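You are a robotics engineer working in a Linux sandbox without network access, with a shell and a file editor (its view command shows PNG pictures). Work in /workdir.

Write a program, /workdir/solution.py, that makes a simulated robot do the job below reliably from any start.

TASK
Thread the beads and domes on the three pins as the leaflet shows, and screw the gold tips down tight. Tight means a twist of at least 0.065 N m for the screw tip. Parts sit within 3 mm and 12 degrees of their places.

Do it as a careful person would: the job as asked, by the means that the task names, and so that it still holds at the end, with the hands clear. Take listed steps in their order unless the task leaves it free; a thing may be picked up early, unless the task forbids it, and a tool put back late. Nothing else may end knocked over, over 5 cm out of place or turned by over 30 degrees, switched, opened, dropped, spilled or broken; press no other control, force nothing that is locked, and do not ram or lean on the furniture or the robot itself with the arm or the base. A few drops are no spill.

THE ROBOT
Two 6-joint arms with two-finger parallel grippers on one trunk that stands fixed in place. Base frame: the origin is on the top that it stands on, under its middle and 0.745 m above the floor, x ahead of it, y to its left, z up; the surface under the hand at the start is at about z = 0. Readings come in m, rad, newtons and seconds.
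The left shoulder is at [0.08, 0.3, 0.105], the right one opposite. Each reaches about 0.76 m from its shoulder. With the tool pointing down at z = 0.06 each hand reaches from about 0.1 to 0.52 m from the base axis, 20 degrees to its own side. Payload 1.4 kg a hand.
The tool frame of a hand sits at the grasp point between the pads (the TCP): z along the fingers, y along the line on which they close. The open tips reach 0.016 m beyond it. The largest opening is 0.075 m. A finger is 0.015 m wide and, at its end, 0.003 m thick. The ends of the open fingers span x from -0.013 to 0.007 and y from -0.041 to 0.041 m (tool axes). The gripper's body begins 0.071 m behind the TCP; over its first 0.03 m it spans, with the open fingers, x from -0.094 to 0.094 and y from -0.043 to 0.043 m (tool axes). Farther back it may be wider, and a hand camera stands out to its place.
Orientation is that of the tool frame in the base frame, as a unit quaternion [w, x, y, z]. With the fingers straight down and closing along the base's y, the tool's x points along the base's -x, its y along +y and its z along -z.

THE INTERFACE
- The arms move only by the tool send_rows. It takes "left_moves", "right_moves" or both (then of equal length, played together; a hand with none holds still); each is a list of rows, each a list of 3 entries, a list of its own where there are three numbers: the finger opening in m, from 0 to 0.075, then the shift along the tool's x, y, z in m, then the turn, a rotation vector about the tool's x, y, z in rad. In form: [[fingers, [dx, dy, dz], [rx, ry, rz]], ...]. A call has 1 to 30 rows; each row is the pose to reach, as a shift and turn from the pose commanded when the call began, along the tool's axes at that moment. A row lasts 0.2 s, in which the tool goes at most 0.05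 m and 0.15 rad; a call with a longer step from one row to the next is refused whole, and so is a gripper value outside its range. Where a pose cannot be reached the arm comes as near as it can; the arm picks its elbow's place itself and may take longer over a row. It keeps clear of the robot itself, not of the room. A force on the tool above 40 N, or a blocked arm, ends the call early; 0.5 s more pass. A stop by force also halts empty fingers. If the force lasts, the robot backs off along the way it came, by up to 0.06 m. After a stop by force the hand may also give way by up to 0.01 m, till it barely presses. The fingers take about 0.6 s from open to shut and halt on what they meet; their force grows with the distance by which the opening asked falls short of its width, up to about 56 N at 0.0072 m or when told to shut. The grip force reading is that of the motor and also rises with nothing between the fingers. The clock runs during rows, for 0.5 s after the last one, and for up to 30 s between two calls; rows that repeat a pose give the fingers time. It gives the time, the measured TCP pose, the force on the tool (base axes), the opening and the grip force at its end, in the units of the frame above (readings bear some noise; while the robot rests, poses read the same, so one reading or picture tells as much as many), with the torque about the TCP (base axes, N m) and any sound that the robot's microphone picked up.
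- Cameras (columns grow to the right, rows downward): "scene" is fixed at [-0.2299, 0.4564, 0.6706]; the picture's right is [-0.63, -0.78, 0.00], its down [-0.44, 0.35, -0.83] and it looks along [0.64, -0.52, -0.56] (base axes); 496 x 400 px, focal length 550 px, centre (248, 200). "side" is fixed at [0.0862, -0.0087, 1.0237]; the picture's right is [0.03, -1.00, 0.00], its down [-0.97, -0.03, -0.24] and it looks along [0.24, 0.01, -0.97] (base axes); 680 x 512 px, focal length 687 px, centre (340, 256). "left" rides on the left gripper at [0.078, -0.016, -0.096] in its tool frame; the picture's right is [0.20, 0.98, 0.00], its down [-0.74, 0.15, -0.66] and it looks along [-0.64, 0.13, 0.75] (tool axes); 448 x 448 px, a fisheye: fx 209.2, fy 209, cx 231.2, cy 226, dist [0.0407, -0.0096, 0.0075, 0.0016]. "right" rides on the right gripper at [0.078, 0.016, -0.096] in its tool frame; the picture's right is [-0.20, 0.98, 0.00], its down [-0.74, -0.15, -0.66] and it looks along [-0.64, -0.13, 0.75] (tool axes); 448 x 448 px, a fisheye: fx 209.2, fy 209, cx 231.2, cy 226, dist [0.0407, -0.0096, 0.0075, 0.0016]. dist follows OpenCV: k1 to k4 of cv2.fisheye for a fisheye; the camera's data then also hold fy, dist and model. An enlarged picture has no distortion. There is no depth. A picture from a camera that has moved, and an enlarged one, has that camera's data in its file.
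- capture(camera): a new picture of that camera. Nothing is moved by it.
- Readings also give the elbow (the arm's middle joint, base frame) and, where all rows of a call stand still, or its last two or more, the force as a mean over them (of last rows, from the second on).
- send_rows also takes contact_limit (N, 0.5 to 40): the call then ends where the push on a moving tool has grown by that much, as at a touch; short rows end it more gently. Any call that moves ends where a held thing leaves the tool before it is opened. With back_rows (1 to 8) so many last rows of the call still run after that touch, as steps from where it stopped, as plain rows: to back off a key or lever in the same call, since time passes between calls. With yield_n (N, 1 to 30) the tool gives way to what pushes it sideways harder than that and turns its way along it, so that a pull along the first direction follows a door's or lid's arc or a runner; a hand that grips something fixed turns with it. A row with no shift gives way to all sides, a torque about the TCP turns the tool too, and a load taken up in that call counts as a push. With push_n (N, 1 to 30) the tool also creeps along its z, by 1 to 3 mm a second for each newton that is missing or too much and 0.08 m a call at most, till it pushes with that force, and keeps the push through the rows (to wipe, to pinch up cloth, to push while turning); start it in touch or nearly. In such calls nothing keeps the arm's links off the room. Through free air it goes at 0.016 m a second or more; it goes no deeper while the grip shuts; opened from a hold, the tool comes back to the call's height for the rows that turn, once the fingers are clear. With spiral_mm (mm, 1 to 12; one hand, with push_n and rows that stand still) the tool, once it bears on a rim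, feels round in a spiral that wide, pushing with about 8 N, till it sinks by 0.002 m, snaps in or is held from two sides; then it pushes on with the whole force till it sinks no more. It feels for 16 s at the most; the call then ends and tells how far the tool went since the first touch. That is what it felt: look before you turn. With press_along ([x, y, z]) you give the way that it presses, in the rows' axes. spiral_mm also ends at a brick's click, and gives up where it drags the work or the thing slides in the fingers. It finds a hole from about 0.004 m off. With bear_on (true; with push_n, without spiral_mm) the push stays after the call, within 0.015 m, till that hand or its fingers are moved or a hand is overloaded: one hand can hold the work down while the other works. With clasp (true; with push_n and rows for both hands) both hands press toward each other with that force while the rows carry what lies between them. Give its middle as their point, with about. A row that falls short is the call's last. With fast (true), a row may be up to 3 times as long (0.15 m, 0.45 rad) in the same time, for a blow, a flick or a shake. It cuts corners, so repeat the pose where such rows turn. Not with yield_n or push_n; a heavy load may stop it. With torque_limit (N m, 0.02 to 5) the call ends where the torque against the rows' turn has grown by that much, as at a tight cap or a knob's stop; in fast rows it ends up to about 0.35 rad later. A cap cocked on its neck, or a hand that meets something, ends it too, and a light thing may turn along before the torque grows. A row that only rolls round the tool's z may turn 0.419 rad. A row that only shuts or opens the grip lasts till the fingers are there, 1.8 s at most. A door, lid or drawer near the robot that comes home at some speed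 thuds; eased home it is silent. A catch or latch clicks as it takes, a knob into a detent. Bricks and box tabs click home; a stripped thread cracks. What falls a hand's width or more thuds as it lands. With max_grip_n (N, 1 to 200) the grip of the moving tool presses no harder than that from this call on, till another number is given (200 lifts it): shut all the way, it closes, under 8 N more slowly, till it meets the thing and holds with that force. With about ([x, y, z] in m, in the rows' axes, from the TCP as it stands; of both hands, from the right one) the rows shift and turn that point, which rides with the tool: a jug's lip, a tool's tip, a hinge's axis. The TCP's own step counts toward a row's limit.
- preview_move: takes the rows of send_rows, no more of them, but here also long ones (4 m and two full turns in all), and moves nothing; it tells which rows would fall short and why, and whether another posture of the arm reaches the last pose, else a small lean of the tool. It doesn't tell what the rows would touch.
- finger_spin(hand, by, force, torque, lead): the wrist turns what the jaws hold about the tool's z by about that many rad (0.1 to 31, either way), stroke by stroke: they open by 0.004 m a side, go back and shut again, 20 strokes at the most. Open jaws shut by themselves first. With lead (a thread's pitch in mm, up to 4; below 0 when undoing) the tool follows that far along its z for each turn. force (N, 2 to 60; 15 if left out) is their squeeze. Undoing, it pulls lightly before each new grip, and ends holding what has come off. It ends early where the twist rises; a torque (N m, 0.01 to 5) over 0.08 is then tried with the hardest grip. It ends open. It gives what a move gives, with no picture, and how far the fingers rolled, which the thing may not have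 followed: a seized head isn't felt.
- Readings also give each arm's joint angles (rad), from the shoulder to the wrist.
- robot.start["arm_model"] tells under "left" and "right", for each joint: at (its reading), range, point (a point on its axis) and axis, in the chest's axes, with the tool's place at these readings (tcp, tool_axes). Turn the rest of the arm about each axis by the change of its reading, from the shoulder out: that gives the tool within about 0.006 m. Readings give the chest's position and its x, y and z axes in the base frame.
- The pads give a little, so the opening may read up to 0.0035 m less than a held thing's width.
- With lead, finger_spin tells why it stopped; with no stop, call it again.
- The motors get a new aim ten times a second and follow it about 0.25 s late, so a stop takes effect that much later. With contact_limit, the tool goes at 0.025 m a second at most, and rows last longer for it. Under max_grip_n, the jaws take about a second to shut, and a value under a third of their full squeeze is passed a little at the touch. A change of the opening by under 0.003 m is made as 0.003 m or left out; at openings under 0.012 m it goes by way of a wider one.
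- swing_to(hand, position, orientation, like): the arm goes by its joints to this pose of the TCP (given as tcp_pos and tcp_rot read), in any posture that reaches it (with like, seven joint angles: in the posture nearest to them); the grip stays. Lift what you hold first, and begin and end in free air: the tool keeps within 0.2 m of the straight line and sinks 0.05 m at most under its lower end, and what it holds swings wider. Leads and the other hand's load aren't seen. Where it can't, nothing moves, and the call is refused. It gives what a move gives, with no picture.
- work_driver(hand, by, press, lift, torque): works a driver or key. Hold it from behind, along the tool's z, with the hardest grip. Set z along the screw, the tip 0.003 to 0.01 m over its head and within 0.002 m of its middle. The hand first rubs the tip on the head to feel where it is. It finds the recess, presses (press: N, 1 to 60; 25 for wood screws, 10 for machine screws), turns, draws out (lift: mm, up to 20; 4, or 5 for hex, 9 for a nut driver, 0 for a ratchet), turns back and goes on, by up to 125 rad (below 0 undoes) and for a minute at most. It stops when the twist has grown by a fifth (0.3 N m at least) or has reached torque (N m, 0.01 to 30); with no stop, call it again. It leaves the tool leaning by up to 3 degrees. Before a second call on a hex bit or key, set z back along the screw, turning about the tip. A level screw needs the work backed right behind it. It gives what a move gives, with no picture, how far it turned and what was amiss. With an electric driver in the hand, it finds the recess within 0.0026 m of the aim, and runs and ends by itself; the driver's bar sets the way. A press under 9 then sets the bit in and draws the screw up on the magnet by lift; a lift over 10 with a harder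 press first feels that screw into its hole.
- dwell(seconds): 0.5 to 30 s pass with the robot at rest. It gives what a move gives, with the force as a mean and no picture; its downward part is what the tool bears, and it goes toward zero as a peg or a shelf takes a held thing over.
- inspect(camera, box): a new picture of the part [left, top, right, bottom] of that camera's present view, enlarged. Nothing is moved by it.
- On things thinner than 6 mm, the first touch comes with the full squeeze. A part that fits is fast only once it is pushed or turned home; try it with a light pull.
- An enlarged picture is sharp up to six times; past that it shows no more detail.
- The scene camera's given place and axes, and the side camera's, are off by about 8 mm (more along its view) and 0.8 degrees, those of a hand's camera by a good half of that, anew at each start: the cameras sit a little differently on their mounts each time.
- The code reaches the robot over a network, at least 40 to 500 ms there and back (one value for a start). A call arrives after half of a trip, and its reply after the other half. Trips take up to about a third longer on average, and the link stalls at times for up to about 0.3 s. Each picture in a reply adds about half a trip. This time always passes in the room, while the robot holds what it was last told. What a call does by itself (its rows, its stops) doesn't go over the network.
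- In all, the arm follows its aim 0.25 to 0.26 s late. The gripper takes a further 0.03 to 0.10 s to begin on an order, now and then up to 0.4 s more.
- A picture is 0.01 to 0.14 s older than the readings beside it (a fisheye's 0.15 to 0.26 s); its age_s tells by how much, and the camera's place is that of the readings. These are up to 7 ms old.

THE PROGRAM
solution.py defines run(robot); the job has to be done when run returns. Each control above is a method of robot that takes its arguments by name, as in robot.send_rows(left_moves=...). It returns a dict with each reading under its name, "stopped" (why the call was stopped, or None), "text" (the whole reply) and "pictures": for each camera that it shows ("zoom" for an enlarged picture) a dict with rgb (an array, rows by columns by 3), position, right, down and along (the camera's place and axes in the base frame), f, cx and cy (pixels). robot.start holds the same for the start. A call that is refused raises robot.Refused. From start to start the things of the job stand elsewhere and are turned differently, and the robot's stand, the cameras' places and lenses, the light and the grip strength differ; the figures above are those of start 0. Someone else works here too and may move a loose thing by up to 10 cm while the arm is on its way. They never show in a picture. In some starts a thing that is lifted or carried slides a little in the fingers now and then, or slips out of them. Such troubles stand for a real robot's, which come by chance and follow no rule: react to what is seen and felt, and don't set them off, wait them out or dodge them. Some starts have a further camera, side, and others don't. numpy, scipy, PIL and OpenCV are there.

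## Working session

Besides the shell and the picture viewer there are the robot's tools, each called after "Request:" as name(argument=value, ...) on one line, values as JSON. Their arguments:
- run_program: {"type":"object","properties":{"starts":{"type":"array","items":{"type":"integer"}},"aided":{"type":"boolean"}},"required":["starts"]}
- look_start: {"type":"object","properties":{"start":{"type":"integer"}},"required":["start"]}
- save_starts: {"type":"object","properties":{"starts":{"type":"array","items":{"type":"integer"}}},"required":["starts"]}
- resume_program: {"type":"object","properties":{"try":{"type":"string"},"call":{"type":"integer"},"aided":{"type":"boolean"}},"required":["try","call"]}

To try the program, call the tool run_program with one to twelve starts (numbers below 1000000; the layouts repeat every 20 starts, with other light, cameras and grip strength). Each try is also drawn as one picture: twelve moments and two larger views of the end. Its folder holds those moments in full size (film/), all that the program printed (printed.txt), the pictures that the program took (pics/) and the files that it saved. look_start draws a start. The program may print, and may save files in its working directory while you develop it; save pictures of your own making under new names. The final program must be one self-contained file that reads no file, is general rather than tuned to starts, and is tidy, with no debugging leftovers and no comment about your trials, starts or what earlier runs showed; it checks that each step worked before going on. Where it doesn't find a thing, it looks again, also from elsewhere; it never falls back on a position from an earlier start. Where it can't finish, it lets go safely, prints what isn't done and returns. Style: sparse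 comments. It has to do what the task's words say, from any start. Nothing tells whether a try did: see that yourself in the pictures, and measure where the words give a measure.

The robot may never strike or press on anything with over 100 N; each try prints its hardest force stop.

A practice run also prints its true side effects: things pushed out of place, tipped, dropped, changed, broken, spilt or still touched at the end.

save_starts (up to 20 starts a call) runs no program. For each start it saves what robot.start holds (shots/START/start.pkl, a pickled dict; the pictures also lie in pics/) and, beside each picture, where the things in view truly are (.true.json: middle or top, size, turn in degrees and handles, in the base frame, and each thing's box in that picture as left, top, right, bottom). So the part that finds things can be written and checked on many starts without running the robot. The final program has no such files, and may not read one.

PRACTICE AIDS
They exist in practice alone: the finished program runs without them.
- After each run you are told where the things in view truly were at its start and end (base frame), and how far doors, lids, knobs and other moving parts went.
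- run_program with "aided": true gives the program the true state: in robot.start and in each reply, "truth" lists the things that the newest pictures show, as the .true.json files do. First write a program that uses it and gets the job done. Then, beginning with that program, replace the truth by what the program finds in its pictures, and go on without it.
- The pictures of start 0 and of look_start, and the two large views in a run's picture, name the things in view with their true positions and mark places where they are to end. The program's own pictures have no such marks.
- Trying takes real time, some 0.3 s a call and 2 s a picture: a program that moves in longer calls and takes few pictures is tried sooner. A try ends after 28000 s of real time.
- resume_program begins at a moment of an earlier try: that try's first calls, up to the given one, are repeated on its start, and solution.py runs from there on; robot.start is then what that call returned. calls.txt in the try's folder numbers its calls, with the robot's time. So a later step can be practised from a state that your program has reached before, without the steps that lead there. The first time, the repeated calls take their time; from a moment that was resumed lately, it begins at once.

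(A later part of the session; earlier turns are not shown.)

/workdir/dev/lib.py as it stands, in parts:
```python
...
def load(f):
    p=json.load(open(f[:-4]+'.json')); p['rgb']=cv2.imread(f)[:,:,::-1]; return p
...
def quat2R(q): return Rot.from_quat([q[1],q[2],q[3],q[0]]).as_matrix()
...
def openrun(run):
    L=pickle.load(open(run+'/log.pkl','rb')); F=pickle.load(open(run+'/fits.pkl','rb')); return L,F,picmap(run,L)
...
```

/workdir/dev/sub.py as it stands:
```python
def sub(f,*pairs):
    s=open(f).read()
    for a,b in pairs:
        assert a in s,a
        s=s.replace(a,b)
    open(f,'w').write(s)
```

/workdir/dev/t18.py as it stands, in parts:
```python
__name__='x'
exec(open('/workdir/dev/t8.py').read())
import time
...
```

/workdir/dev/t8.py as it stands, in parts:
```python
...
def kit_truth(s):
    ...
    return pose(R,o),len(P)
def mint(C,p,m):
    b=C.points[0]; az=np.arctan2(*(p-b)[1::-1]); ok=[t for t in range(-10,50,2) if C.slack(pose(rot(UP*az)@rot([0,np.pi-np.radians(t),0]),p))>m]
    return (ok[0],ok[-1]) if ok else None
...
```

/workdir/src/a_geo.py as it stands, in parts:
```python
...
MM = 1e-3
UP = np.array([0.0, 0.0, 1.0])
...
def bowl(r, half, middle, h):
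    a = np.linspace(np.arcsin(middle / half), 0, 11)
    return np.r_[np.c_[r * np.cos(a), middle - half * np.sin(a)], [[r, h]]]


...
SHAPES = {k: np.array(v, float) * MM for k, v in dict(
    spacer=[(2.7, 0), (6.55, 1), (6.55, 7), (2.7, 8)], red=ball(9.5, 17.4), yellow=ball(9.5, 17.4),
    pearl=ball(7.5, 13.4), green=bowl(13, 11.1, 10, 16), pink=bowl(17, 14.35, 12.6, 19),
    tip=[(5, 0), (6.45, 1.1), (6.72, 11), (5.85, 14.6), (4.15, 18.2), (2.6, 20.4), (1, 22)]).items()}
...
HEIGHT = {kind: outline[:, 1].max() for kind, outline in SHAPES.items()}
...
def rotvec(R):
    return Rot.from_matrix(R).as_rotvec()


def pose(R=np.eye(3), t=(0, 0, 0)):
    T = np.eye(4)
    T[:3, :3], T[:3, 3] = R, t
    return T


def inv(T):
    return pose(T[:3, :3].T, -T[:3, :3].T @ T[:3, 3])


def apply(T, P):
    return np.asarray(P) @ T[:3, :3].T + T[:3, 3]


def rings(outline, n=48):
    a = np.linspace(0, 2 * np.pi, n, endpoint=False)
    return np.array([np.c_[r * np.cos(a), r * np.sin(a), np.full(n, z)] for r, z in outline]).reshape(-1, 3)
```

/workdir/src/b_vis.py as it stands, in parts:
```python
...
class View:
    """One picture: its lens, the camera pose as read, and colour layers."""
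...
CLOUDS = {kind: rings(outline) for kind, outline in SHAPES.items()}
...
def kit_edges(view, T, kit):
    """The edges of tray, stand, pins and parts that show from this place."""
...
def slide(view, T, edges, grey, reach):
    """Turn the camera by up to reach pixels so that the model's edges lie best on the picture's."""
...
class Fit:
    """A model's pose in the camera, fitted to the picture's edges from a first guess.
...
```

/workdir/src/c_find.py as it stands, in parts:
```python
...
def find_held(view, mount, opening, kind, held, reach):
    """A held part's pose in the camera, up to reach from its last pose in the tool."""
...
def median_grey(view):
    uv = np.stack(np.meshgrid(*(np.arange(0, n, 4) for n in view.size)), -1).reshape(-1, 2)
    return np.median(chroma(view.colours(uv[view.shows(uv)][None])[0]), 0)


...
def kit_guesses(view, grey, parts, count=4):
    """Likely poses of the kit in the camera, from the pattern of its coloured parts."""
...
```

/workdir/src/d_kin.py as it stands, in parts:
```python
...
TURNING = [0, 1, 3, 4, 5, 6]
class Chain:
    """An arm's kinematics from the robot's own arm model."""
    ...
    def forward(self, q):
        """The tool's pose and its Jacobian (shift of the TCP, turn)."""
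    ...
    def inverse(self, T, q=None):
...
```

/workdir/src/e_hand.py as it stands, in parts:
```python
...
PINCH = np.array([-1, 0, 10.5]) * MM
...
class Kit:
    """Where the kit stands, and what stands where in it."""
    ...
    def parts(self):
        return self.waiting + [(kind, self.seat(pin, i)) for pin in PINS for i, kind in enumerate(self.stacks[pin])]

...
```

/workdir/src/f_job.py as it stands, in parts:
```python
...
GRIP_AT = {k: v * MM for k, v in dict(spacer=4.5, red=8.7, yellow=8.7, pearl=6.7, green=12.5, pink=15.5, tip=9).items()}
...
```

View /workdir/viz/a.png

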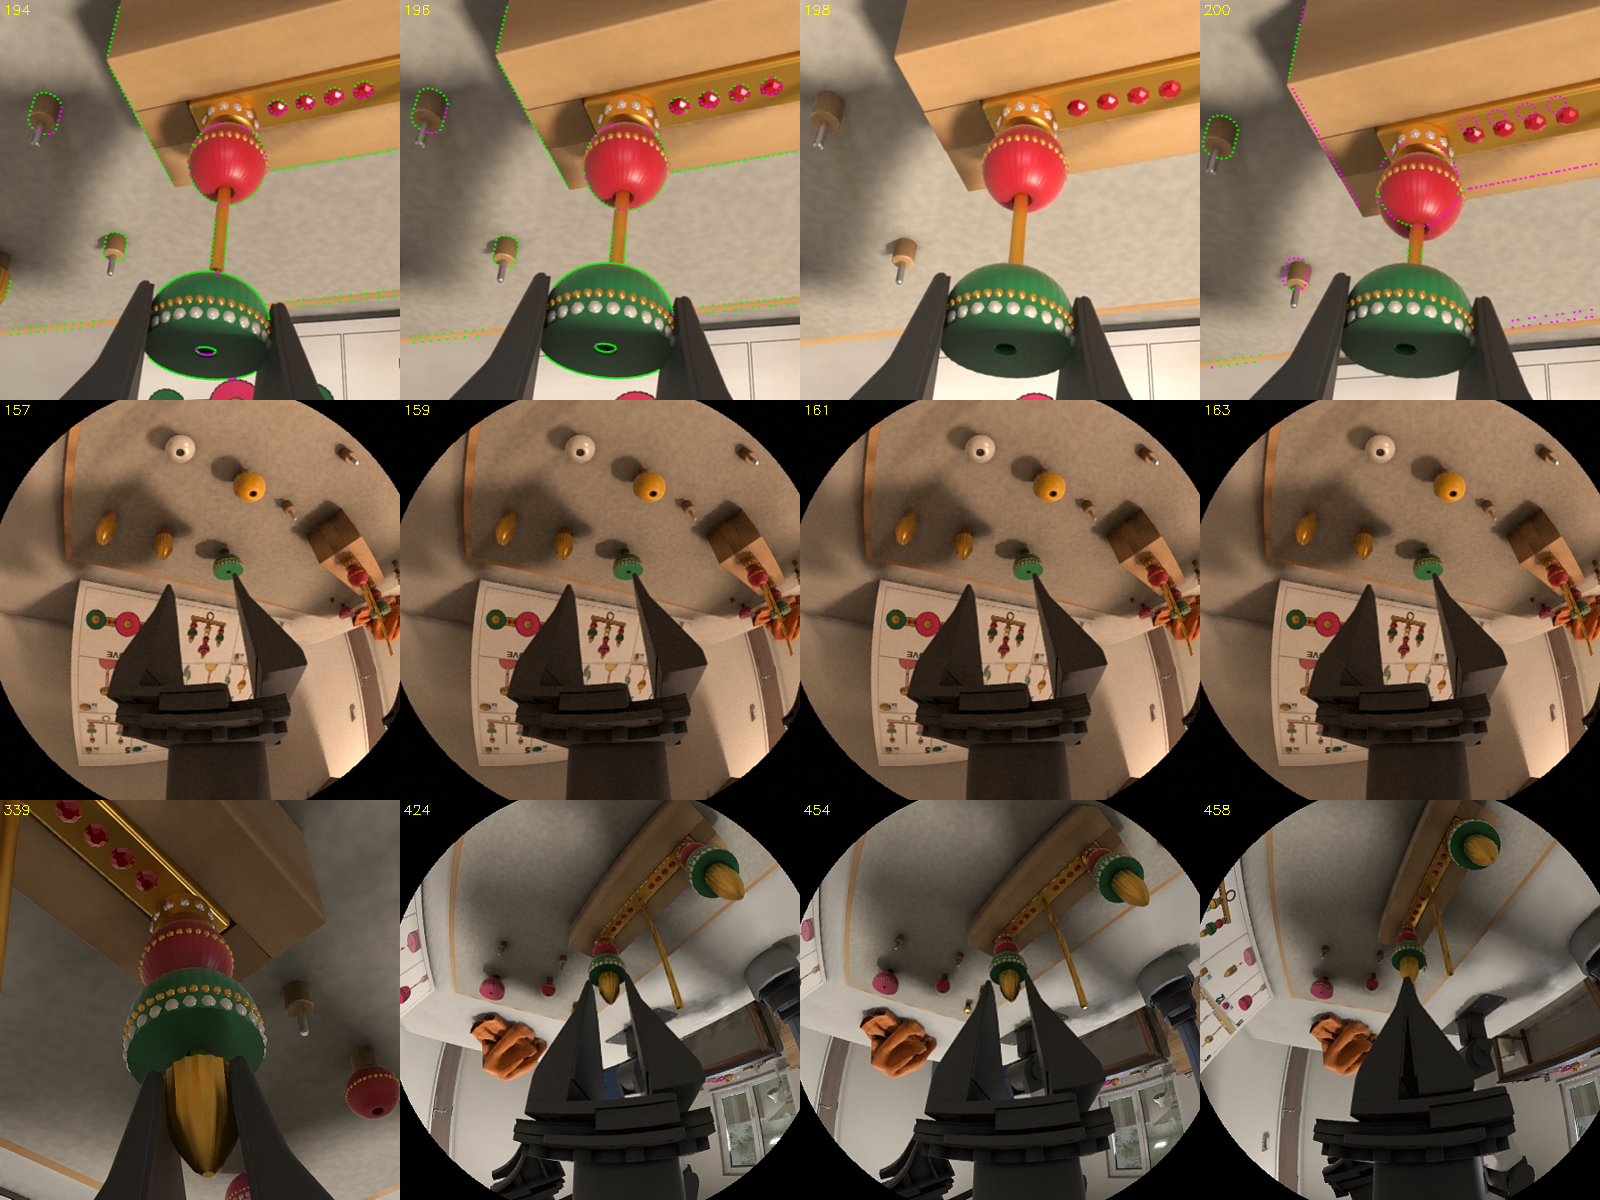

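```bash
cd /workdir && cat > dev/t20.py <<'EOF'
exec(open('/workdir/dev/lib.py').read())
run=sys.argv[1]; hand=sys.argv[2]; L,F,PM=openrun(run); C=Chain(L[0][2],hand)
for i in range(int(sys.argv[3]),int(sys.argv[4])):
    n,k,r,st=L[i]; s='%d %s %s'%(i,n[:4],[x for x in st if x not in('g','follow','drive','send','look','picture','snap','run','step','<module>','_run_code','_run_module_code','run_path')])
    if 'time_s' in r: s+=' t%.0f rows %d q %s w %.1f F %.0f tq %s %s'%(r['time_s'],len(k.get(hand+'_moves',[])),np.array(r[hand+'_joint angles'])[TURNING],r[hand+'_grip_width']*1e3,r[hand+'_finger_force'],r[hand+'_wrist_torque'],(r['stopped'] or '')[11:60])
    else:
        s+=' '+' '.join('%s%s y%d t%d'%(t['name'][:5],t['centre'],t['yaw'],t['tilt']) for t in r.get('truth',[]) if 'yaw' in t and (t['centre'][2]>0.09 or t['name']=='lumba bar'))
        for f in F:
            if f['call']==i and 'tool' in f: s+=' pinch %s'%(apply(f['tool'],PINCH)*1e3)+' tilt %.2f'%np.arccos(-f['tool'][2,2])
    print(s)
EOF
python3 dev/t20.py runs/019_start5 right 414 459 | cut -c1-250
python3 - <<'EOF'
exec(open('/workdir/dev/lib.py').read())
for s in (11,7,0):
  L,F,PM=openrun('runs/019_start%d'%s)
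  for side in ('left','right'):
    last=L[0][2]; out=[]
    for i,l in enumerate(L):
        r=l[2]
        if 'time_s' in r: last=r
        if l[0] in('start','capture') and side in r['pictures']:
            p=r['pictures'][side]; cam=pose(Rot.from_matrix(np.array([p['right'],p['down'],p['along']]).T).as_matrix(),p['position'])
            T=pose(quat2R(last[side+'_tcp_rot']),last[side+'_tcp_pos'])
            if i==0: M=inv(cam)@T
            out.append(np.linalg.norm((cam@M-T)[:3,3])*1e3)
    print(s,side,np.percentile(out,[10,50,90,100]),len(out))
print(p)
EOF
```

```text
414 capt ['screw', 'centre'] screw[0.284, 0.082, 0.099] y52 t0 screw[0.28, -0.008, 0.098] y-93 t0 lumba[0.282, 0.037, 0.076] y-93 t0 pinch [ 0.37 46.64 99.19] tilt 0.30
415 send ['screw', 'grip'] t809 rows 2 q [ 1.04  0.63  1.03  1.32  1.27 -1.28] w 12.2 F 33 tq [-0.1, -0.04, -0.02] 
416 send ['screw', 'go'] t816 rows 25 q [1.09 0.66 0.98 1.38 1.85 1.35] w 12.2 F 33 tq [0.03, 0.03, 0.09] 
417 send ['screw', 'grip'] t817 rows 2 q [1.09 0.66 0.98 1.38 1.85 1.35] w 22.1 F 0 tq [0.06, 0.0, 0.01] 
418 send ['screw', 'go'] t823 rows 25 q [ 1.04  0.62  1.05  1.31  1.27 -1.27] w 22.1 F 0 tq [0.01, -0.08, -0.07] 
419 capt ['screw', 'centre'] screw[0.284, 0.082, 0.098] y-96 t0 screw[0.28, -0.008, 0.098] y-93 t0 lumba[0.282, 0.037, 0.076] y-93 t0 pinch [-0.78 44.86 98.25] tilt 0.30
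420 send ['screw', 'grip'] t825 rows 2 q [ 1.04  0.62  1.05  1.31  1.27 -1.27] w 12.2 F 33 tq [0.01, -0.02, 0.03] 
421 send ['screw', 'go'] t831 rows 25 q [1.09 0.66 0.98 1.38 1.85 1.35] w 12.2 F 33 tq [0.08, 0.02, 0.07] 
422 send ['screw', 'grip'] t833 rows 2 q [1.09 0.66 0.98 1.38 1.85 1.35] w 22.1 F 0 tq [0.05, 0.0, 0.01] 
423 send ['screw', 'go'] t838 rows 25 q [ 1.04  0.63  1.03  1.31  1.27 -1.27] w 22.1 F 0 tq [0.01, -0.07, -0.05] 
424 capt ['screw', 'centre'] screw[0.284, 0.082, 0.098] y116 t0 screw[0.28, -0.008, 0.098] y-93 t0 lumba[0.282, 0.037, 0.076] y-93 t0 pinch [ 0.26 45.79 98.94] tilt 0.30
425 send ['screw', 'grip'] t840 rows 2 q [ 1.04  0.63  1.03  1.31  1.27 -1.27] w 12.2 F 32 tq [-0.03, -0.05, 0.01] 
426 send ['screw', 'go'] t847 rows 25 q [1.09 0.66 0.98 1.38 1.85 1.34] w 12.2 F 32 tq [0.05, 0.02, 0.04] 
427 send ['screw', 'grip'] t848 rows 2 q [1.09 0.66 0.98 1.38 1.85 1.34] w 22.1 F 0 tq [0.1, -0.01, 0.01] 
428 send ['screw', 'go'] t854 rows 25 q [ 1.04  0.62  1.04  1.3   1.27 -1.28] w 22.1 F 0 tq [0.0, -0.03, -0.03] 
429 capt ['screw', 'centre'] screw[0.284, 0.082, 0.098] y-32 t0 screw[0.28, -0.008, 0.098] y-92 t0 lumba[0.282, 0.037, 0.076] y-92 t0 pinch [ 0.06 45.89 98.48] tilt 0.30
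430 send ['screw', 'grip'] t856 rows 2 q [ 1.04  0.62  1.04  1.31  1.27 -1.28] w 12.2 F 33 tq [0.02, 0.03, 0.0] 
431 send ['screw', 'go'] t863 rows 25 q [1.08 0.54 1.19 1.07 1.7  0.43] w 12.2 F 33 tq [0.01, 0.04, -0.13] row 15 (right hand): the torque grew by the amoun
432 send ['screw', 'grip'] t864 rows 2 q [1.08 0.53 1.19 1.07 1.7  0.42] w 22.1 F 0 tq [0.02, -0.03, -0.05] 
433 send ['screw', 'go'] t868 rows 18 q [ 1.04  0.63  1.03  1.32  1.26 -1.31] w 22.1 F 0 tq [0.03, -0.08, -0.05] 
434 capt ['screw', 'centre'] screw[0.284, 0.082, 0.098] y-125 t0 screw[0.28, -0.008, 0.098] y-93 t0 lumba[0.282, 0.037, 0.076] y-93 t0 pinch [ 0.22 46.1  98.81] tilt 0.30
435 send ['screw', 'grip'] t870 rows 2 q [ 1.04  0.63  1.03  1.33  1.26 -1.32] w 12.2 F 33 tq [0.05, 0.01, -0.01] 
436 send ['screw', 'go'] t874 rows 26 q [ 1.06  0.54  1.19  1.08  1.4  -0.57] w 12.2 F 33 tq [0.06, -0.03, -0.16] row 8 (right hand): the torque grew by the amount
437 send ['screw', 'grip'] t875 rows 2 q [ 1.05  0.54  1.19  1.09  1.39 -0.61] w 22.1 F 0 tq [0.04, -0.03, -0.05] 
438 send ['screw', 'go'] t878 rows 11 q [ 1.04  0.64  1.02  1.34  1.27 -1.34] w 22.1 F 0 tq [0.0, -0.03, -0.09] 
439 capt ['screw', 'centre'] screw[0.284, 0.082, 0.098] y-127 t0 screw[0.28, -0.008, 0.098] y-92 t0 lumba[0.282, 0.037, 0.076] y-92 t0 pinch [ 0.4  44.24 99.79] tilt 0.29
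440 send ['screw', 'grip'] t880 rows 2 q [ 1.04  0.64  1.01  1.36  1.27 -1.38] w 12.2 F 34 tq [0.1, -0.06, -0.1] 
441 send ['screw', 'go'] t883 rows 26 q [ 1.06  0.54  1.18  1.09  1.42 -0.54] w 12.2 F 33 tq [0.04, -0.05, -0.14] row 10 (right hand): the torque grew by the amoun
442 send ['screw', 'grip'] t884 rows 2 q [ 1.06  0.54  1.18  1.1   1.41 -0.6 ] w 22.1 F 0 tq [0.04, -0.01, -0.02] 
443 send ['screw', 'go'] t887 rows 11 q [ 1.04  0.62  1.04  1.33  1.26 -1.34] w 22.1 F 0 tq [0.0, -0.06, -0.06] 
444 capt ['screw', 'centre'] screw[0.284, 0.081, 0.098] y-128 t0 screw[0.28, -0.009, 0.098] y-92 t0 lumba[0.282, 0.036, 0.076] y-92 t0 pinch [ -1.17  43.85 100.07] tilt 0.30
445 send ['screw', 'grip'] t889 rows 2 q [ 1.04  0.62  1.03  1.34  1.26 -1.39] w 12.2 F 33 tq [0.02, -0.02, -0.12] 
446 send ['screw', 'go'] t892 rows 26 q [ 1.06  0.52  1.21  1.06  1.42 -0.56] w 12.2 F 33 tq [0.04, -0.02, -0.16] row 10 (right hand): the torque grew by the amoun
447 send ['screw', 'grip'] t893 rows 2 q [ 1.06  0.52  1.21  1.07  1.41 -0.59] w 22.1 F 0 tq [0.03, -0.04, -0.04] 
448 send ['screw', 'go'] t896 rows 10 q [ 1.04  0.64  1.01  1.34  1.27 -1.33] w 22.1 F 0 tq [0.01, -0.05, -0.08] 
449 capt ['screw', 'centre'] screw[0.284, 0.081, 0.098] y-129 t0 screw[0.28, -0.009, 0.098] y-92 t0 lumba[0.282, 0.036, 0.076] y-92 t0 pinch [ 0.12 45.54 99.92] tilt 0.29
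450 send ['screw', 'grip'] t898 rows 2 q [ 1.04  0.64  1.01  1.35  1.27 -1.36] w 12.2 F 33 tq [0.09, -0.08, -0.13] 
451 send ['screw', 'go'] t901 rows 26 q [ 1.06  0.53  1.19  1.08  1.43 -0.48] w 12.2 F 33 tq [0.04, -0.06, -0.13] row 10 (right hand): the torque grew by the amoun
452 send ['screw', 'grip'] t902 rows 2 q [ 1.06  0.53  1.18  1.09  1.42 -0.55] w 22.1 F 0 tq [0.04, -0.05, -0.09] 
453 send ['screw', 'go'] t905 rows 11 q [ 1.04  0.64  1.01  1.34  1.26 -1.35] w 22.1 F 0 tq [0.04, -0.08, -0.06] 
454 capt ['screw', 'centre'] screw[0.284, 0.081, 0.098] y-130 t0 screw[0.28, -0.009, 0.098] y-92 t0 lumba[0.282, 0.036, 0.076] y-92 t0 pinch [ -0.22  46.12 100.03] tilt 0.30
455 send ['screw', 'grip'] t907 rows 2 q [ 1.04  0.64  0.99  1.38  1.27 -1.41] w 11.7 F 34 tq [0.05, 0.04, -0.01] 
456 send ['screw', 'go'] t909 rows 26 q [ 1.05  0.56  1.08  1.23  1.33 -1.  ] w 0.0 F 13 tq [0.03, -0.04, -0.03] row 5 (right hand): the held thing left the tool;
457 dwel ['_run_module_as_main'] t911 rows 0 q [ 1.05  0.56  1.08  1.23  1.33 -1.02] w 0.0 F 13 tq [0.03, -0.06, -0.1] 
458 capt ['_run_module_as_main'] screw[0.284, 0.082, 0.098] y-132 t0 screw[0.279, -0.008, 0.098] y-93 t0 lumba[0.282, 0.037, 0.076] y-93 t0
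11 left [0.23 0.37 0.53 0.67] 19
11 right [0.28 0.55 0.76 0.76] 22
7 left [0.18 0.36 0.57 0.63] 41
7 right [0.12 0.28 0.43 0.62] 104
0 left [0.44 0.68 0.81 0.99] 43
0 right [0.18 0.39 0.61 0.78] 77
{'position': array([ 0.36, -0.08,  0.21]), 'right': array([-1.  , -0.08,  0.02]), 'down': array([-0.02,  0.49,  0.87]), 'along': array([-0.08,  0.87, -0.49]), 'f': 209.2, 'cx': 231.2, 'cy': 226.0, 'fy': 209.0, 'dist': array([ 0.04, -0.01,  0.01,  0.  ]), 'model': 'fisheye', 'age_s': 0.155}
```

```bash
cd /workdir && cat > dev/t21.py <<'EOF'
exec(open('/workdir/dev/lib.py').read())
import collections
D=collections.defaultdict(list)
for run in sorted(glob.glob('runs/%s_start*'%sys.argv[1])):
    L,F,PM=openrun(run); pos=collections.defaultdict(list)
    for i,l in enumerate(L):
        for t in l[2].get('truth',[]):
            if t['name'] not in('spacer bead','silk bead','pearl bead','small dome','large dome','screw tip') and 'centre' in t: pos[t['name']].append(t['centre'])
    print(run,{k:int(np.ptp(v,axis=0).max()*1e3) for k,v in pos.items()})
    for f in F:
        if 'held0' in f and f['held']:
            k,T=f['held']; d=(apply(T,UP*GRIP_AT[k])-apply(f['held0'],UP*GRIP_AT[k]))*1e3; a=np.degrees(rotvec(T[:3,:3]@f['held0'][:3,:3].T))
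            first='pick' in L[f['call']][3]
            if first: D[k].append(np.r_[d,a[:2],f['share'],(T-f['held0'])[:3,3]*1e3])
            elif np.linalg.norm(d)>0.9 or np.abs(a).max()>2.5: print('   ',f['call'],k,d,a,'%.2f'%f['share'])
for k,v in D.items(): print(k,len(v),np.mean(v,0),np.std(v,0))
EOF
python3 dev/t21.py 019; grep -c "torque grew" runs/019_*/notes.txt
```

```text
runs/019_start0 {'orange t-shirt': 0, 'lumba bar': 3, 'bead board': 0}
    40 spacer [1.17 0.02 0.75] [ 0.01 -0.64 -0.  ] 0.98
    584 spacer [-0.28  0.06 -0.08] [ 0.3   4.   -0.17] 0.97
    600 spacer [-0.08  0.02 -0.12] [ 0.1  -3.16 -0.03] 1.00
runs/019_start1 {'orange t-shirt': 0, 'lumba bar': 1, 'bead board': 0}
runs/019_start10 {'lumba bar': 1, 'orange t-shirt': 0, 'bead board': 0}
runs/019_start11 {'orange t-shirt': 0, 'lumba leaflet': 0, 'lumba bar': 1, 'bead board': 0}
runs/019_start2 {'orange t-shirt': 0, 'lumba bar': 2, 'bead board': 1}
runs/019_start3 {'orange t-shirt': 0, 'lumba bar': 2, 'bead board': 0}
runs/019_start4 {'orange t-shirt': 0, 'lumba bar': 1, 'bead board': 0}
runs/019_start5 {'orange t-shirt': 0, 'lumba bar': 2, 'bead board': 0}
runs/019_start6 {'orange t-shirt': 0, 'lumba bar': 2, 'bead board': 0}
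runs/019_start7 {'orange t-shirt': 0, 'lumba bar': 3, 'bead board': 0}
runs/019_start8 {'orange t-shirt': 0, 'lumba leaflet': 0, 'lumba bar': 2, 'bead board': 0}
    258 tip [-0.19 -0.06  0.19] [ 0.03 -2.88  0.02] 0.94
runs/019_start9 {'orange t-shirt': 0, 'lumba bar': 2, 'bead board': 0}
spacer 33 [-0.11  0.03 -0.2   0.01 -0.16  0.95 -0.12  0.03 -0.19] [0.15 0.35 0.15 0.34 0.82 0.07 0.14 0.35 0.14]
red 28 [-0.13  0.12 -0.05  0.04  0.74  0.91 -0.03  0.11 -0.09] [0.11 0.45 0.18 0.22 0.16 0.05 0.1  0.42 0.18]
green 21 [ 0.62  0.02 -1.02  0.06  0.79  0.91  0.78  0.   -1.09] [0.17 0.41 0.23 0.2  0.19 0.04 0.19 0.4  0.24]
tip 20 [-0.1  -0.2  -0.15 -0.17  0.91  0.77  0.04 -0.17 -0.19] [0.09 0.33 0.08 0.28 0.68 0.04 0.18 0.32 0.1 ]
yellow 4 [-0.17 -0.15 -0.05 -0.18  0.68  0.88 -0.08 -0.12 -0.09] [0.18 0.26 0.17 0.19 0.07 0.02 0.18 0.28 0.17]
pearl 4 [-0.24 -0.09  0.22 -0.08  0.06  0.72 -0.24 -0.08  0.22] [0.15 0.25 0.25 0.13 0.17 0.02 0.15 0.26 0.25]
pink 4 [-0.58  0.23  0.39  0.07  0.22  0.77 -0.53  0.21  0.37] [0.07 0.36 0.06 0.06 0.11 0.02 0.07 0.35 0.07]
runs/019_start0/notes.txt:6
runs/019_start1/notes.txt:0
runs/019_start10/notes.txt:0
runs/019_start11/notes.txt:0
runs/019_start2/notes.txt:4
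runs/019_start3/notes.txt:4
runs/019_start4/notes.txt:0
runs/019_start5/notes.txt:16
runs/019_start6/notes.txt:6
runs/019_start7/notes.txt:6
runs/019_start8/notes.txt:6
runs/019_start9/notes.txt:6
```

```bash
cd /workdir && cat > dev/t22.py <<'EOF'
exec(open('/workdir/dev/lib.py').read())
kind=sys.argv[1]; items=[]
for run in sorted(glob.glob('runs/019_start*')+glob.glob('runs/018_start*')):
    L,F,PM=openrun(run)
    for f in F:
        if 'held0' in f and f['held'] and f['held'][0]==kind and 'pick' in L[f['call']][3]: items.append((View(load(PM[f['call']])),f))
def test(*p):
    SHAPES[kind]=bowl(*p)*MM; CLOUDS[kind]=rings(SHAPES[kind]); HEIGHT[kind]=p[3]*MM; out=[]
    for v,f in items:
        g=find_held(v,f['mount'],f['width'],kind,f['held0'],6*MM); T=inv(f['mount'])@g.T
        m=g.names==kind
        out.append(np.r_[(T-f['held0'])[:3,3]*1e3,np.degrees(rotvec(T[:3,:3]@f['held0'][:3,:3].T))[1],g.share,np.sqrt(np.mean(np.minimum(g.miss[m]**2,1)))])
    print(p,np.mean(out,0),np.std(out,0)[:4])
for p in eval(sys.argv[2]): test(*p)
EOF
python3 dev/t22.py green "[(13,11.1,10,16),(13.1,11.1,10,16),(13.15,11.1,10,16),(13,10.6,9.6,16),(13,10.2,9.3,16),(13,10.8,9.6,16),(13.1,10.6,9.6,16),(13,11.5,10,16),(13.1,11.5,10.4,16),(13.2,11.5,10.4,16),(13.2,12,10.6,16),(13,9.8,9,16),(13,10,9.6,16)]"; python3 dev/t22.py pink "[(17,14.35,12.6,19),(16.9,14.35,12.6,19),(17,14,12.6,19),(17,13.6,12.6,19),(17,13.2,12.6,19),(17,15,13.2,19),(17,14.3,13.2,19),(16.9,13.6,12,19),(17,12.6,12,19)]"
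```

```text
(13, 11.1, 10, 16) [ 0.78  0.   -1.09  0.79  0.91  0.45] [0.19 0.4  0.24 0.19]
(13.1, 11.1, 10, 16) [ 0.51  0.01 -0.72  0.87  0.91  0.44] [0.17 0.39 0.22 0.2 ]
(13.15, 11.1, 10, 16) [ 0.4   0.01 -0.57  0.94  0.91  0.45] [0.13 0.38 0.17 0.13]
(13, 10.6, 9.6, 16) [ 0.56 -0.   -0.84  0.72  0.93  0.41] [0.13 0.38 0.18 0.1 ]
(13, 10.2, 9.3, 16) [ 0.45  0.   -0.71  0.68  0.92  0.45] [0.13 0.38 0.15 0.08]
(13, 10.8, 9.6, 16) [ 0.18  0.02 -0.39  0.65  0.94  0.4 ] [0.14 0.37 0.18 0.1 ]
(13.1, 10.6, 9.6, 16) [ 0.34  0.01 -0.53  0.84  0.92  0.45] [0.13 0.37 0.15 0.09]
(13, 11.5, 10, 16) [-0.04  0.03 -0.14  0.57  0.83  0.59] [0.15 0.37 0.15 0.08]
(13.1, 11.5, 10.4, 16) [ 0.85  0.02 -1.13  0.89  0.87  0.5 ] [0.31 0.42 0.4  0.45]
(13.2, 11.5, 10.4, 16) [ 0.65  0.01 -0.84  1.04  0.87  0.49] [0.22 0.39 0.29 0.32]
(13.2, 12, 10.6, 16) [ 0.25  0.03 -0.37  1.02  0.86  0.57] [0.16 0.38 0.2  0.12]
(13, 9.8, 9, 16) [ 0.35 -0.   -0.58  0.65  0.88  0.51] [0.13 0.37 0.15 0.08]
(13, 10, 9.6, 16) [ 0.36  0.02 -0.44 -1.21  0.75  0.51] [0.53 0.38 0.65 0.92]
(17, 14.35, 12.6, 19) [-0.57  0.1   0.4   0.25  0.77  0.63] [0.13 0.41 0.1  0.1 ]
(16.9, 14.35, 12.6, 19) [-0.34  0.06  0.08  0.18  0.73  0.65] [0.14 0.41 0.12 0.12]
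(17, 14, 12.6, 19) [-0.15  0.03 -0.09  0.37  0.9   0.52] [0.15 0.4  0.12 0.13]
(17, 13.6, 12.6, 19) [ 0.46 -0.08 -0.76  0.49  0.94  0.44] [0.11 0.4  0.11 0.15]
(17, 13.2, 12.6, 19) [ 0.26 -0.04 -0.4  -0.53  0.82  0.43] [0.2  0.4  0.25 0.33]
(17, 15, 13.2, 19) [-0.17  0.04 -0.05  0.35  0.72  0.66] [0.25 0.39 0.23 0.14]
(17, 14.3, 13.2, 19) [ 0.74 -0.11 -1.07  0.46  0.87  0.53] [0.34 0.38 0.43 0.48]
(16.9, 13.6, 12, 19) [-0.62  0.1   0.37  0.31  0.82  0.56] [0.22 0.42 0.24 0.19]
(17, 12.6, 12, 19) [ 0.29 -0.05 -0.53  0.17  0.84  0.5 ] [0.09 0.4  0.18 0.31]
```

```bash
cd /workdir && python3 dev/t22.py green "[(13,10.6,9.4,16),(13,10.7,9.4,16),(13,10.8,9.5,16),(13,10.5,9.2,16),(13,10.9,9.6,16),(12.95,10.6,9.3,16)]"; python3 dev/t22.py pink "[(17,13.4,12.2,19),(17,13.2,12.1,19),(17,13,11.9,19),(16.9,13.4,12.3,19),(16.95,13.6,12.4,19),(17,12.6,11.6,19),(17,12.4,11.4,19)]"
```

```text
(13, 10.6, 9.4, 16) [-0.03  0.02 -0.15  0.59  0.95  0.38] [0.12 0.37 0.16 0.09]
(13, 10.7, 9.4, 16) [-0.23  0.03  0.08  0.54  0.95  0.4 ] [0.13 0.38 0.16 0.09]
(13, 10.8, 9.5, 16) [-0.12  0.03 -0.05  0.57  0.95  0.42] [0.14 0.38 0.17 0.09]
(13, 10.5, 9.2, 16) [-0.44  0.04  0.33  0.48  0.95  0.38] [0.12 0.39 0.15 0.09]
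(13, 10.9, 9.6, 16) [-0.01  0.03 -0.17  0.6   0.94  0.44] [0.15 0.37 0.18 0.09]
(12.95, 10.6, 9.3, 16) [-0.2   0.03  0.02  0.46  0.95  0.42] [0.13 0.38 0.16 0.09]
(17, 13.4, 12.2, 19) [-0.24  0.04  0.02  0.33  0.95  0.43] [0.12 0.41 0.09 0.12]
(17, 13.2, 12.1, 19) [-0.18  0.04 -0.04  0.33  0.95  0.42] [0.13 0.41 0.09 0.12]
(17, 13, 11.9, 19) [-0.39  0.07  0.19  0.27  0.95  0.42] [0.13 0.41 0.09 0.1 ]
(16.9, 13.4, 12.3, 19) [ 0.22 -0.04 -0.55  0.31  0.94  0.44] [0.12 0.4  0.11 0.14]
(16.95, 13.6, 12.4, 19) [ 0.07 -0.01 -0.35  0.35  0.93  0.46] [0.13 0.4  0.11 0.14]
(17, 12.6, 11.6, 19) [-0.55  0.1   0.38  0.2   0.94  0.44] [0.13 0.42 0.09 0.1 ]
(17, 12.4, 11.4, 19) [-0.75  0.14  0.6   0.15  0.93  0.45] [0.13 0.43 0.1  0.09]
```

```bash
cd /workdir && cat > dev/t23.py <<'EOF'
exec(open('/workdir/dev/lib.py').read())
import collections,re
D=collections.defaultdict(list)
for run in sorted(glob.glob('runs/%s_start*'%sys.argv[1])):
    step=None
    for l in open(run+'/notes.txt'):
        if 'PLAN' in l: step=l.split()[3:6]; n=0; cur=[]; D[step[0]].append((run[-7:],step,cur))
        m=re.search(r'gap \[(.*?)\]',l)
        if m:
            g=[float(x) for x in m.group(1).split()]
            cur.append('.' if g[2]>1.5 else '(%.1f %.1f %.1f)'%tuple(g))
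        m=re.search(r'sees \w+ (.*)',l)
        if m: cur.append('<%s>'%m.group(1))
for k,v in D.items():
    if len(sys.argv)>2 and k not in sys.argv[2:]: continue
    for r,s,c in v: print(r.split('t')[-1],k,s[1][0],s[2][0],''.join(c)[:130])
EOF
python3 dev/t23.py 019
```

```text
0 spacer l l <0.82>....(-0.2 -0.3 -6.7)<0.80>
0 spacer r r <1.00>..(-0.2 -0.1 -6.5)<1.00>
0 spacer m l <0.94>(5.2 3.4 -0.1).....(-1.8 -0.8 0.3)
1 spacer l l <0.82>....(-0.4 -0.5 -6.8)<0.93>
1 spacer r r <0.88>..(0.1 -0.5 -8.7)<1.00>
10 spacer l l <0.78>.(-0.6 0.0 -7.9)<0.80>
10 spacer r l <0.83>....(-0.6 -0.4 -8.2)<0.50>
11 spacer l l <0.80>..(-0.3 0.0 -9.2)<0.93>
11 spacer r r <0.94>...(-0.4 -0.4 -8.0)<0.71>
2 spacer l l <0.88>....(0.1 0.1 -6.5)<1.00>
2 spacer r r <0.88>.(-0.8 0.3 -8.6)<0.69>
2 spacer m l <0.82>
3 spacer l l <0.82>....(-0.7 0.2 -9.0)<0.67>
3 spacer r r <0.71>...(-0.5 0.1 -8.8)<0.73>
3 spacer m l <0.83>
4 spacer l l <0.81>..(0.1 0.4 -7.5)<0.79>
4 spacer r r <0.94>....(-0.1 -0.4 -7.5)<0.87>
5 spacer l l <0.82>.(-0.2 0.5 -7.7)<0.86>
5 spacer r r <1.00>..(-0.2 -0.3 -6.9)<1.00>
6 spacer l l <0.94>...(-0.3 -0.2 -8.9)<0.94>
6 spacer r r <0.94>...(0.1 -0.2 -6.9)<1.00>
6 spacer m l <0.94>..(0.9 -0.3 -6.1)<0.77>
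6 spacer m l <0.94>.(0.4 0.1 -9.0)<0.94>
7 spacer l l <0.83>..(-0.6 -0.3 -7.7)<0.87>
7 spacer r r <0.94>....(-0.8 -0.0 -9.2)<0.93>
7 spacer m l <0.76>...(0.6 -0.2 -8.4)<0.77>
7 spacer m l <0.82>..(0.3 0.1 -9.6)<0.94>
8 spacer l l <0.88>...(-0.4 0.4 -10.4)<1.00>
8 spacer r r <0.89>...(-0.3 0.2 -7.7)<0.80>
8 spacer m l <0.82>(2.0 1.2 0.6)..(-0.2 -0.1 -7.4)<1.00>
8 spacer m l <0.82>(1.3 2.1 1.0)..(0.5 -0.2 -8.8)<0.93>
9 spacer l l <0.94>...(-0.2 -0.0 -7.9)<0.93>
9 spacer r r <0.69>...(-0.6 -0.1 -6.5)<0.73>
9 spacer m l <0.88>..(0.3 -0.2 -8.8)<0.83>
9 spacer m l <0.88>...(1.6 0.1 -8.9)<0.87>
0 red r r <0.85>..(-0.5 0.4 -7.6)<0.81>
0 red l l <0.62>...(-0.2 -0.2 -8.0)<0.56>
1 red r r <0.88>..(-0.1 0.0 -10.2)<0.84>
1 red l l <0.64>.(-0.1 0.4 -8.5)<0.47>
10 red r l <0.73>..(-0.8 0.2 -7.8)<0.46>
10 red l l <0.68>..(-0.2 -0.3 -8.5)<0.67>
11 red r r <0.81>....(-0.3 0.2 -10.7)<0.57>
11 red l l <0.74>..(-0.0 0.4 -7.3)<0.54>
2 red r r <0.72>..(-0.5 -0.2 -8.5)<0.29>
2 red l l <0.68>.....(-0.1 -0.1 -7.1)<0.58>
3 red r r <0.81>...(-0.5 -0.1 -9.1)<0.55>
3 red l l <0.53>.(-0.3 0.2 -9.9)<0.30>
4 red r r <0.76>...(-0.3 0.3 -7.5)<0.64>
4 red l l <0.56>.(-0.3 -0.5 -8.2)<0.64>
5 red r r <0.91>..(-0.5 -0.4 -8.0)<0.67>
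5 red l l <0.59>.(0.0 0.2 -8.8)<0.39>
6 red r r <0.82>..(0.2 0.1 -6.9)<0.65>
6 red l l <0.84>.(-0.7 0.1 -9.7)<0.64>
6 red m l <0.74>.(0.5 -0.0 -7.4)<0.65>
7 red r r <0.93>...(-0.4 0.1 -9.6)<0.81>
7 red l l <0.80>....(-0.2 0.1 -6.6)<0.35>
7 red m l <0.68>...(0.7 -0.1 -8.1)<0.44>
8 red r r <0.77>..(0.0 -0.2 -8.1)<0.41>
8 red l l <0.76>..(-0.6 -0.3 -9.5)<0.60>
8 red m l <0.77>(0.3 2.8 0.8)..(0.5 -0.2 -12.0)<0.53>
9 red r r <0.71>.(-0.5 -0.1 -9.6)<0.46>
9 red l l <0.67>...(-0.3 0.4 -9.2)<0.69>
9 red m l <0.71>(0.8 -0.2 1.5).(0.5 -0.2 -8.8)<0.57>
0 green l l <0.85>...(-0.5 0.0 -0.6)(-0.7 0.1 -9.3)<0.84>
0 green r r <0.91>..(-0.6 -0.2 0.1)(-0.7 -0.2 0.1)..(-1.2 -0.3 -10.5)<0.88>
1 green l l <0.80>.(0.2 -0.0 0.0)(0.7 0.1 -0.4).(0.6 0.1 -0.3)(0.7 0.1 -0.6).(0.9 0.2 -0.1)(0.8 0.1 -0.3)..(0.4 0.1 -0.6)(0.3 0.0 -0.8)...(1.0
10 green l l <0.93>.(-0.5 -0.2 -0.1)(-0.9 -0.3 -0.4)....(-0.6 -0.1 -0.1)(-0.9 -0.1 -0.2)...(-0.9 -0.4 -0.2)(-1.2 0.1 -7.6)<0.90>
10 green r l <0.81>.....(0.1 0.4 -0.2)(0.3 0.4 -0.5).(-0.2 -0.5 -0.4)
11 green l l <0.87>...(-0.3 0.1 -9.9)<0.83>
11 green r r 
2 green l l <0.87>...(-0.4 0.0 -0.4)(-0.6 0.3 -7.8)<0.81>
2 green r r <0.86>..(0.4 0.1 0.1)(-0.0 0.2 -0.0)....(-0.7 0.3 -8.1)<0.88>
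3 green l l <0.82>..(0.2 -0.0 0.3)(0.3 -0.0 -0.1)......(-0.2 -0.1 -0.4)(-0.2 0.0 -6.9)<0.79>
3 green r r <0.86>...(-0.2 0.1 -1.0)(-0.7 0.0 -9.8)<0.90>
4 green l l <0.82>.(0.0 -0.2 -0.0)(0.2 -0.1 -0.3).(0.1 -0.2 -0.1)(0.2 -0.2 -0.4).(0.1 -0.2 0.0)(0.1 -0.2 -0.1)...(-0.1 -0.2 -0.1)(0.1 -0.2 -0.
5 green l l <0.85>..(-0.3 -0.3 0.6)(-0.6 -0.4 0.3)..(-1.1 0.1 -7.5)<0.83>
5 green r r <0.95>..(-0.6 -0.0 -8.8)<0.90>
6 green l l <0.90>..(0.1 0.2 0.8)(-0.3 -0.2 0.9).(-2.2 -0.5 -8.7)<0.86>
6 green r r <0.83>..(0.1 0.0 -0.2)(-0.1 0.1 -0.3)..(-0.9 0.1 -9.5)<0.91>
7 green l l <0.80>..(-0.6 0.2 -10.5)<0.84>
7 green r r <0.96>..(-0.0 0.1 -0.4)(-0.1 0.1 -0.5).(0.6 0.1 0.2)(0.2 0.1 0.1)...(-1.2 -0.0 -8.1)<0.89>
8 green l l <0.85>..(-0.7 -0.2 -10.7)<0.87>
8 green r r <0.88>...(0.0 0.6 -0.0)(-0.5 0.3 -0.2)...(-0.3 0.2 -0.9)(-0.6 0.5 -10.7)<0.90>
9 green l l <0.89>.(-0.3 -0.1 -0.5)(-0.3 -0.1 -0.7)...(1.0 0.2 0.9)(1.4 0.2 0.8)...(-1.7 0.2 -6.7)<0.87>
9 green r r <0.86>......(0.3 0.1 -0.3)(0.6 0.1 -0.5).(0.1 0.2 -0.1)(-0.2 0.2 -0.1)...(-1.0 -0.2 -8.4)<0.91>
0 tip r r <1.00>..(0.7 0.3 -5.5)<0.83>
0 tip l r <1.00>...(-0.0 0.6 -0.5)(0.0 0.5 -0.6)(0.7 -1.5 0.3)..(0.5 -0.3 -1.2)(0.1 -0.0 -4.5)<0.92>
2 tip r r <1.00>..(-0.0 0.0 -4.6)<0.50>
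2 tip l r <1.00>..(0.6 -0.0 -5.3)<0.85>
3 tip r r <1.00>..(0.2 -0.0 -4.6)<0.60>
3 tip l r <1.00>..(0.6 -0.3 -1.0)(0.6 -0.1 -4.6)<1.00>
5 tip r r <1.00>.(0.2 0.2 -4.8)<0.92>
5 tip l r <1.00>...(0.1 -0.3 -2.8)(0.1 -0.3 -3.0)
6 tip r r <1.00>.(-0.4 0.0 -4.4)<0.62>
6 tip l r <1.00>..(0.1 0.1 -4.3)<1.00>
6 tip m r <1.00>...(0.1 -0.1 -4.5)<0.80>
7 tip r r <1.00>...(0.3 0.0 -5.0)<0.83>
7 tip l r <1.00>..(0.2 -0.1 -4.1)<0.87>
7 tip m r <1.00>....(0.6 -0.3 -5.1)<0.84>
8 tip r r <1.00>..(0.4 0.1 -4.7)<0.48>
8 tip l r <1.00>...(0.4 -0.1 -4.4)<0.85>
8 tip m r <1.00>...(0.7 -0.1 -5.1)<0.89>
9 tip r r <1.00>...(0.0 -0.1 -4.9)<0.74>
9 tip l r <1.00>...(0.6 -0.1 -1.2)(-0.0 -0.1 -3.7)<0.96>
9 tip m r <1.00>...(0.6 -0.4 -5.2)<0.83>
6 yellow m r <0.67>.(0.5 -0.2 -7.8)<0.71>
7 yellow m r <0.74>..(0.0 0.3 -8.3)<0.84>
8 yellow m r <0.39>..(1.0 -0.5 -7.8)<0.67>
9 yellow m r <0.61>..(0.7 -0.1 -6.8)<0.65>
6 pearl m r <0.59>..(0.5 -0.0 -9.7)<0.92>
7 pearl m r <0.88>.....(-0.1 0.4 -7.0)<0.88>
8 pearl m r <0.82>...(0.6 0.1 -8.2)<0.74>
9 pearl m r <0.80>..(0.8 -0.3 -9.4)<0.80>
6 pink m l <0.93>.(0.9 -0.2 -7.9)<0.95>
7 pink m l <0.91>...(0.9 -0.1 -7.8)<0.93>
8 pink m l <0.91>(1.7 0.9 0.9).(0.9 -0.3 -9.9)<0.93>
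9 pink m l <0.90>...(1.1 0.3 -7.9)<0.93>
```

```bash
cd /workdir && python3 - <<'EOF'
exec(open('dev/sub.py').read())
sub('src/a_geo.py',('bowl(13, 11.1, 10, 16)','bowl(13, 10.6, 9.4, 16)'),('bowl(17, 14.35, 12.6, 19)','bowl(17, 13.2, 12.1, 19)'))
EOF
cat > dev/t24.py <<'EOF'
src=open('/workdir/dev/t8.py').read(); exec(src[:src.index('def mint')])
for s in range(12):
    run='runs/019_start%d'%s; L,F,PM=openrun(run); Kt,n=kit_truth(s)
    res={}
    for mode in('est','true'):
      out=[]
      for side in('left','right'):
        C=Chain(L[0][2],side); errs=[]; mount=next((f['mount'] for f in F if f.get('side')==side),None)
        if mount is None: continue
        K=next(f['K'] for f in F if 'K' in f); Ke=K
        if mode=='true': K=Kt
        sv=[f for f in F if 'survey' in f['by'] and L[f['call']][1]['camera']==side]; sv=[f for f in sv if f['call']==sv[-1]['call']]; b=max(sv,key=lambda f:f['count']); b['tool']=inv(b['T'])@mount
        for f in [b]+[f for f in F if f.get('side')==side and f['share']>0.55][:60]:
            r=next(L[i][2] for i in range(f['call'],-1,-1) if 'time_s' in L[i][2])
            q=C.inverse(pose(quat2R(r[side+'_tcp_rot']),r[side+'_tcp_pos']),np.array(r[side+'_joint angles'])[TURNING])
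            if errs:
                g=[np.linalg.norm(q-a)+0.01*min(k,10) for k,(a,_) in enumerate(errs)]; e=errs[int(np.argmin(g))][1]
                if min(g)>0.3: out.append((min(g),np.linalg.norm(apply(inv(K)@C.forward(q+e)[0],PINCH)-apply(f['tool'],PINCH))*1e3))
            errs.insert(0,(q,C.inverse(K@f['tool'],q)-q))
      res[mode]=out
    D=inv(Kt)@Ke
    print(s,n,'kit err',(D[:2,3]*1e3).round(),'yaw %.1f'%np.degrees(rotvec(D[:3,:3])[2]),' '.join('%.1f:%d/%d'%(a[0],a[1],b[1]) for a,b in zip(res['est'],res['true']) if max(a[1],b[1])>7))
EOF
python3 dev/t24.py
```

```text
0 15 kit err [ 4. -5.] yaw 1.1 1.0:9/3 0.3:8/4
1 15 kit err [ -4. -10.] yaw -0.6 
2 15 kit err [11.  1.] yaw 1.6 1.0:12/7 0.6:9/4 0.3:10/3 0.5:9/4
3 15 kit err [ 6. -5.] yaw 1.5 1.1:8/7 1.0:8/5 0.7:8/11 0.4:4/8 0.4:5/9 1.5:16/19 0.6:6/7
4 15 kit err [-6. -4.] yaw -2.4 
5 15 kit err [ 5. -1.] yaw 1.3 1.1:9/6 0.7:11/5 0.3:8/4 0.4:7/3 0.8:9/4 1.5:13/6
6 15 kit err [-2. -1.] yaw -1.7 
7 15 kit err [ 9. -0.] yaw 2.2 1.2:7/6 1.5:11/3 0.8:7/3 1.2:7/2
8 15 kit err [ 4. -5.] yaw 0.9 1.1:9/6 1.5:7/4
9 15 kit err [-11.  -8.] yaw -3.7 1.2:7/4 0.6:8/4 1.3:2/8 0.8:5/9 1.3:4/7
10 15 kit err [ 0. -0.] yaw -0.0 
11 15 kit err [-20.   9.] yaw -7.6 1.1:20/4 0.7:16/13 0.4:10/4 1.0:11/4 0.7:29/4 0.4:14/2
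```

```bash
cd /workdir && cat > dev/t25.py <<'EOF'
src=open('/workdir/dev/t8.py').read(); exec(src[:src.index('def mint')])
import time
kit=Kit()
def fitk(view,T,grey,doubt):
    edges=lambda T: kit_edges(view,T,kit)
    T=slide(view,T,edges,grey,int(doubt*view.f))
    return Fit(view,T,edges,grey,inv(T)[:3,3],[doubt]*3+[doubt/5]*3,(10,6,3,2),play=0.3*MM)
for s in range(20):
    Kt,n=kit_truth(s); o=''
    for c in('scene','side'):
        f=f'shots/{s}/pics/000_{c}.png'
        if not os.path.exists(f): continue
        t=time.time(); v=View(load(f)); g=median_grey(v)
        fit=max([fitk(v,T,g,0.08) for T in kit_guesses(v,g,kit.parts())],key=lambda f:f.count,default=None)
        if fit is None: o+=' | %s none'%c; continue
        D=inv(Kt)@v.read@fit.T
        o+=' | %s %.2f/%d %s yaw %.1f %.1fs'%(c,fit.share,fit.count,(D[:3,3]*1e3).round(),np.degrees(rotvec(D[:3,:3])[2]),time.time()-t)
    print(s,o)
EOF
python3 dev/t25.py
```

```text
0  | scene 0.70/213 [13. -6.  1.] yaw -0.3 0.4s | side 0.90/318 [ 0. -8. -3.] yaw 0.2 0.5s
1  | scene 0.83/250 [-0. 11. -7.] yaw 0.5 0.3s | side 0.96/359 [  2. -12.  -6.] yaw 0.5 0.4s
2  | scene 0.48/156 [-5. -6.  3.] yaw -0.2 0.3s | side 0.77/276 [  0. -11.  -3.] yaw -0.5 0.4s
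3  | scene 0.93/297 [5. 6. 7.] yaw 0.8 0.3s | side 0.82/291 [ 2.  3. -1.] yaw 0.7 0.4s
4  | scene 0.89/285 [-11. -23. -10.] yaw 0.1 0.3s | side 0.73/255 [ 1.  1. -5.] yaw -0.0 0.4s
5  | scene 0.90/276 [ 9.  4. -2.] yaw -0.0 0.3s | side 0.54/223 [ 4. -7.  6.] yaw 0.5 0.4s
6  | scene 0.88/260 [11.  1.  2.] yaw -0.5 0.3s | side 0.78/301 [ 3.  2. -2.] yaw -0.5 0.4s
7  | scene 0.75/228 [-1. -3. -7.] yaw 0.2 0.3s | side 0.82/300 [-0. -5. -6.] yaw 0.5 0.4s
8  | scene 0.83/259 [-6.  7. 13.] yaw 0.2 0.3s | side 0.86/321 [ 1.  0. -5.] yaw 0.2 0.4s
9  | scene 0.77/240 [10. -3.  3.] yaw -0.3 0.3s | side 0.92/306 [ 7. -3.  5.] yaw -0.4 0.4s
10  | scene 0.82/243 [ 2. -1. -1.] yaw -0.1 0.3s | side 0.84/321 [-1. -3. -3.] yaw -0.6 0.4s
11  | scene 0.93/279 [22. -4.  5.] yaw -0.7 0.3s | side 0.86/304 [ 6.  8. -2.] yaw -0.2 0.4s
12  | scene 0.75/239 [-8. -6. 11.] yaw -0.4 0.3s | side 0.93/321 [  5. -11.   2.] yaw -0.0 0.4s
13  | scene 0.83/260 [ 6. -5. -9.] yaw 0.1 0.3s | side 0.90/340 [-1. -2. -5.] yaw 0.1 0.4s
14  | scene 0.78/244 [ -6.  -7. -14.] yaw -0.9 0.3s | side 0.92/335 [ 7. 11.  1.] yaw 0.0 0.4s
15  | scene 0.89/262 [ 12.  23. -13.] yaw -0.3 0.3s | side 0.74/273 [-3.  4.  9.] yaw -0.3 0.4s
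16  | scene 0.80/225 [  9. -12.  -7.] yaw 0.5 0.3s | side 0.94/339 [-0.  2.  1.] yaw -0.2 0.4s
17  | scene 0.55/182 [ 5. 15. -5.] yaw 0.1 0.3s | side 0.90/305 [-4.  1.  3.] yaw 0.3 0.4s
18  | scene 0.81/246 [ -7. -11.  -7.] yaw 0.5 0.3s | side 0.68/226 [-5. -8.  0.] yaw 0.0 0.4s
19  | scene 0.79/245 [  6.  -8. -13.] yaw -0.6 0.3s | side 0.90/325 [ 4. -4. -8.] yaw -0.5 0.5s
```

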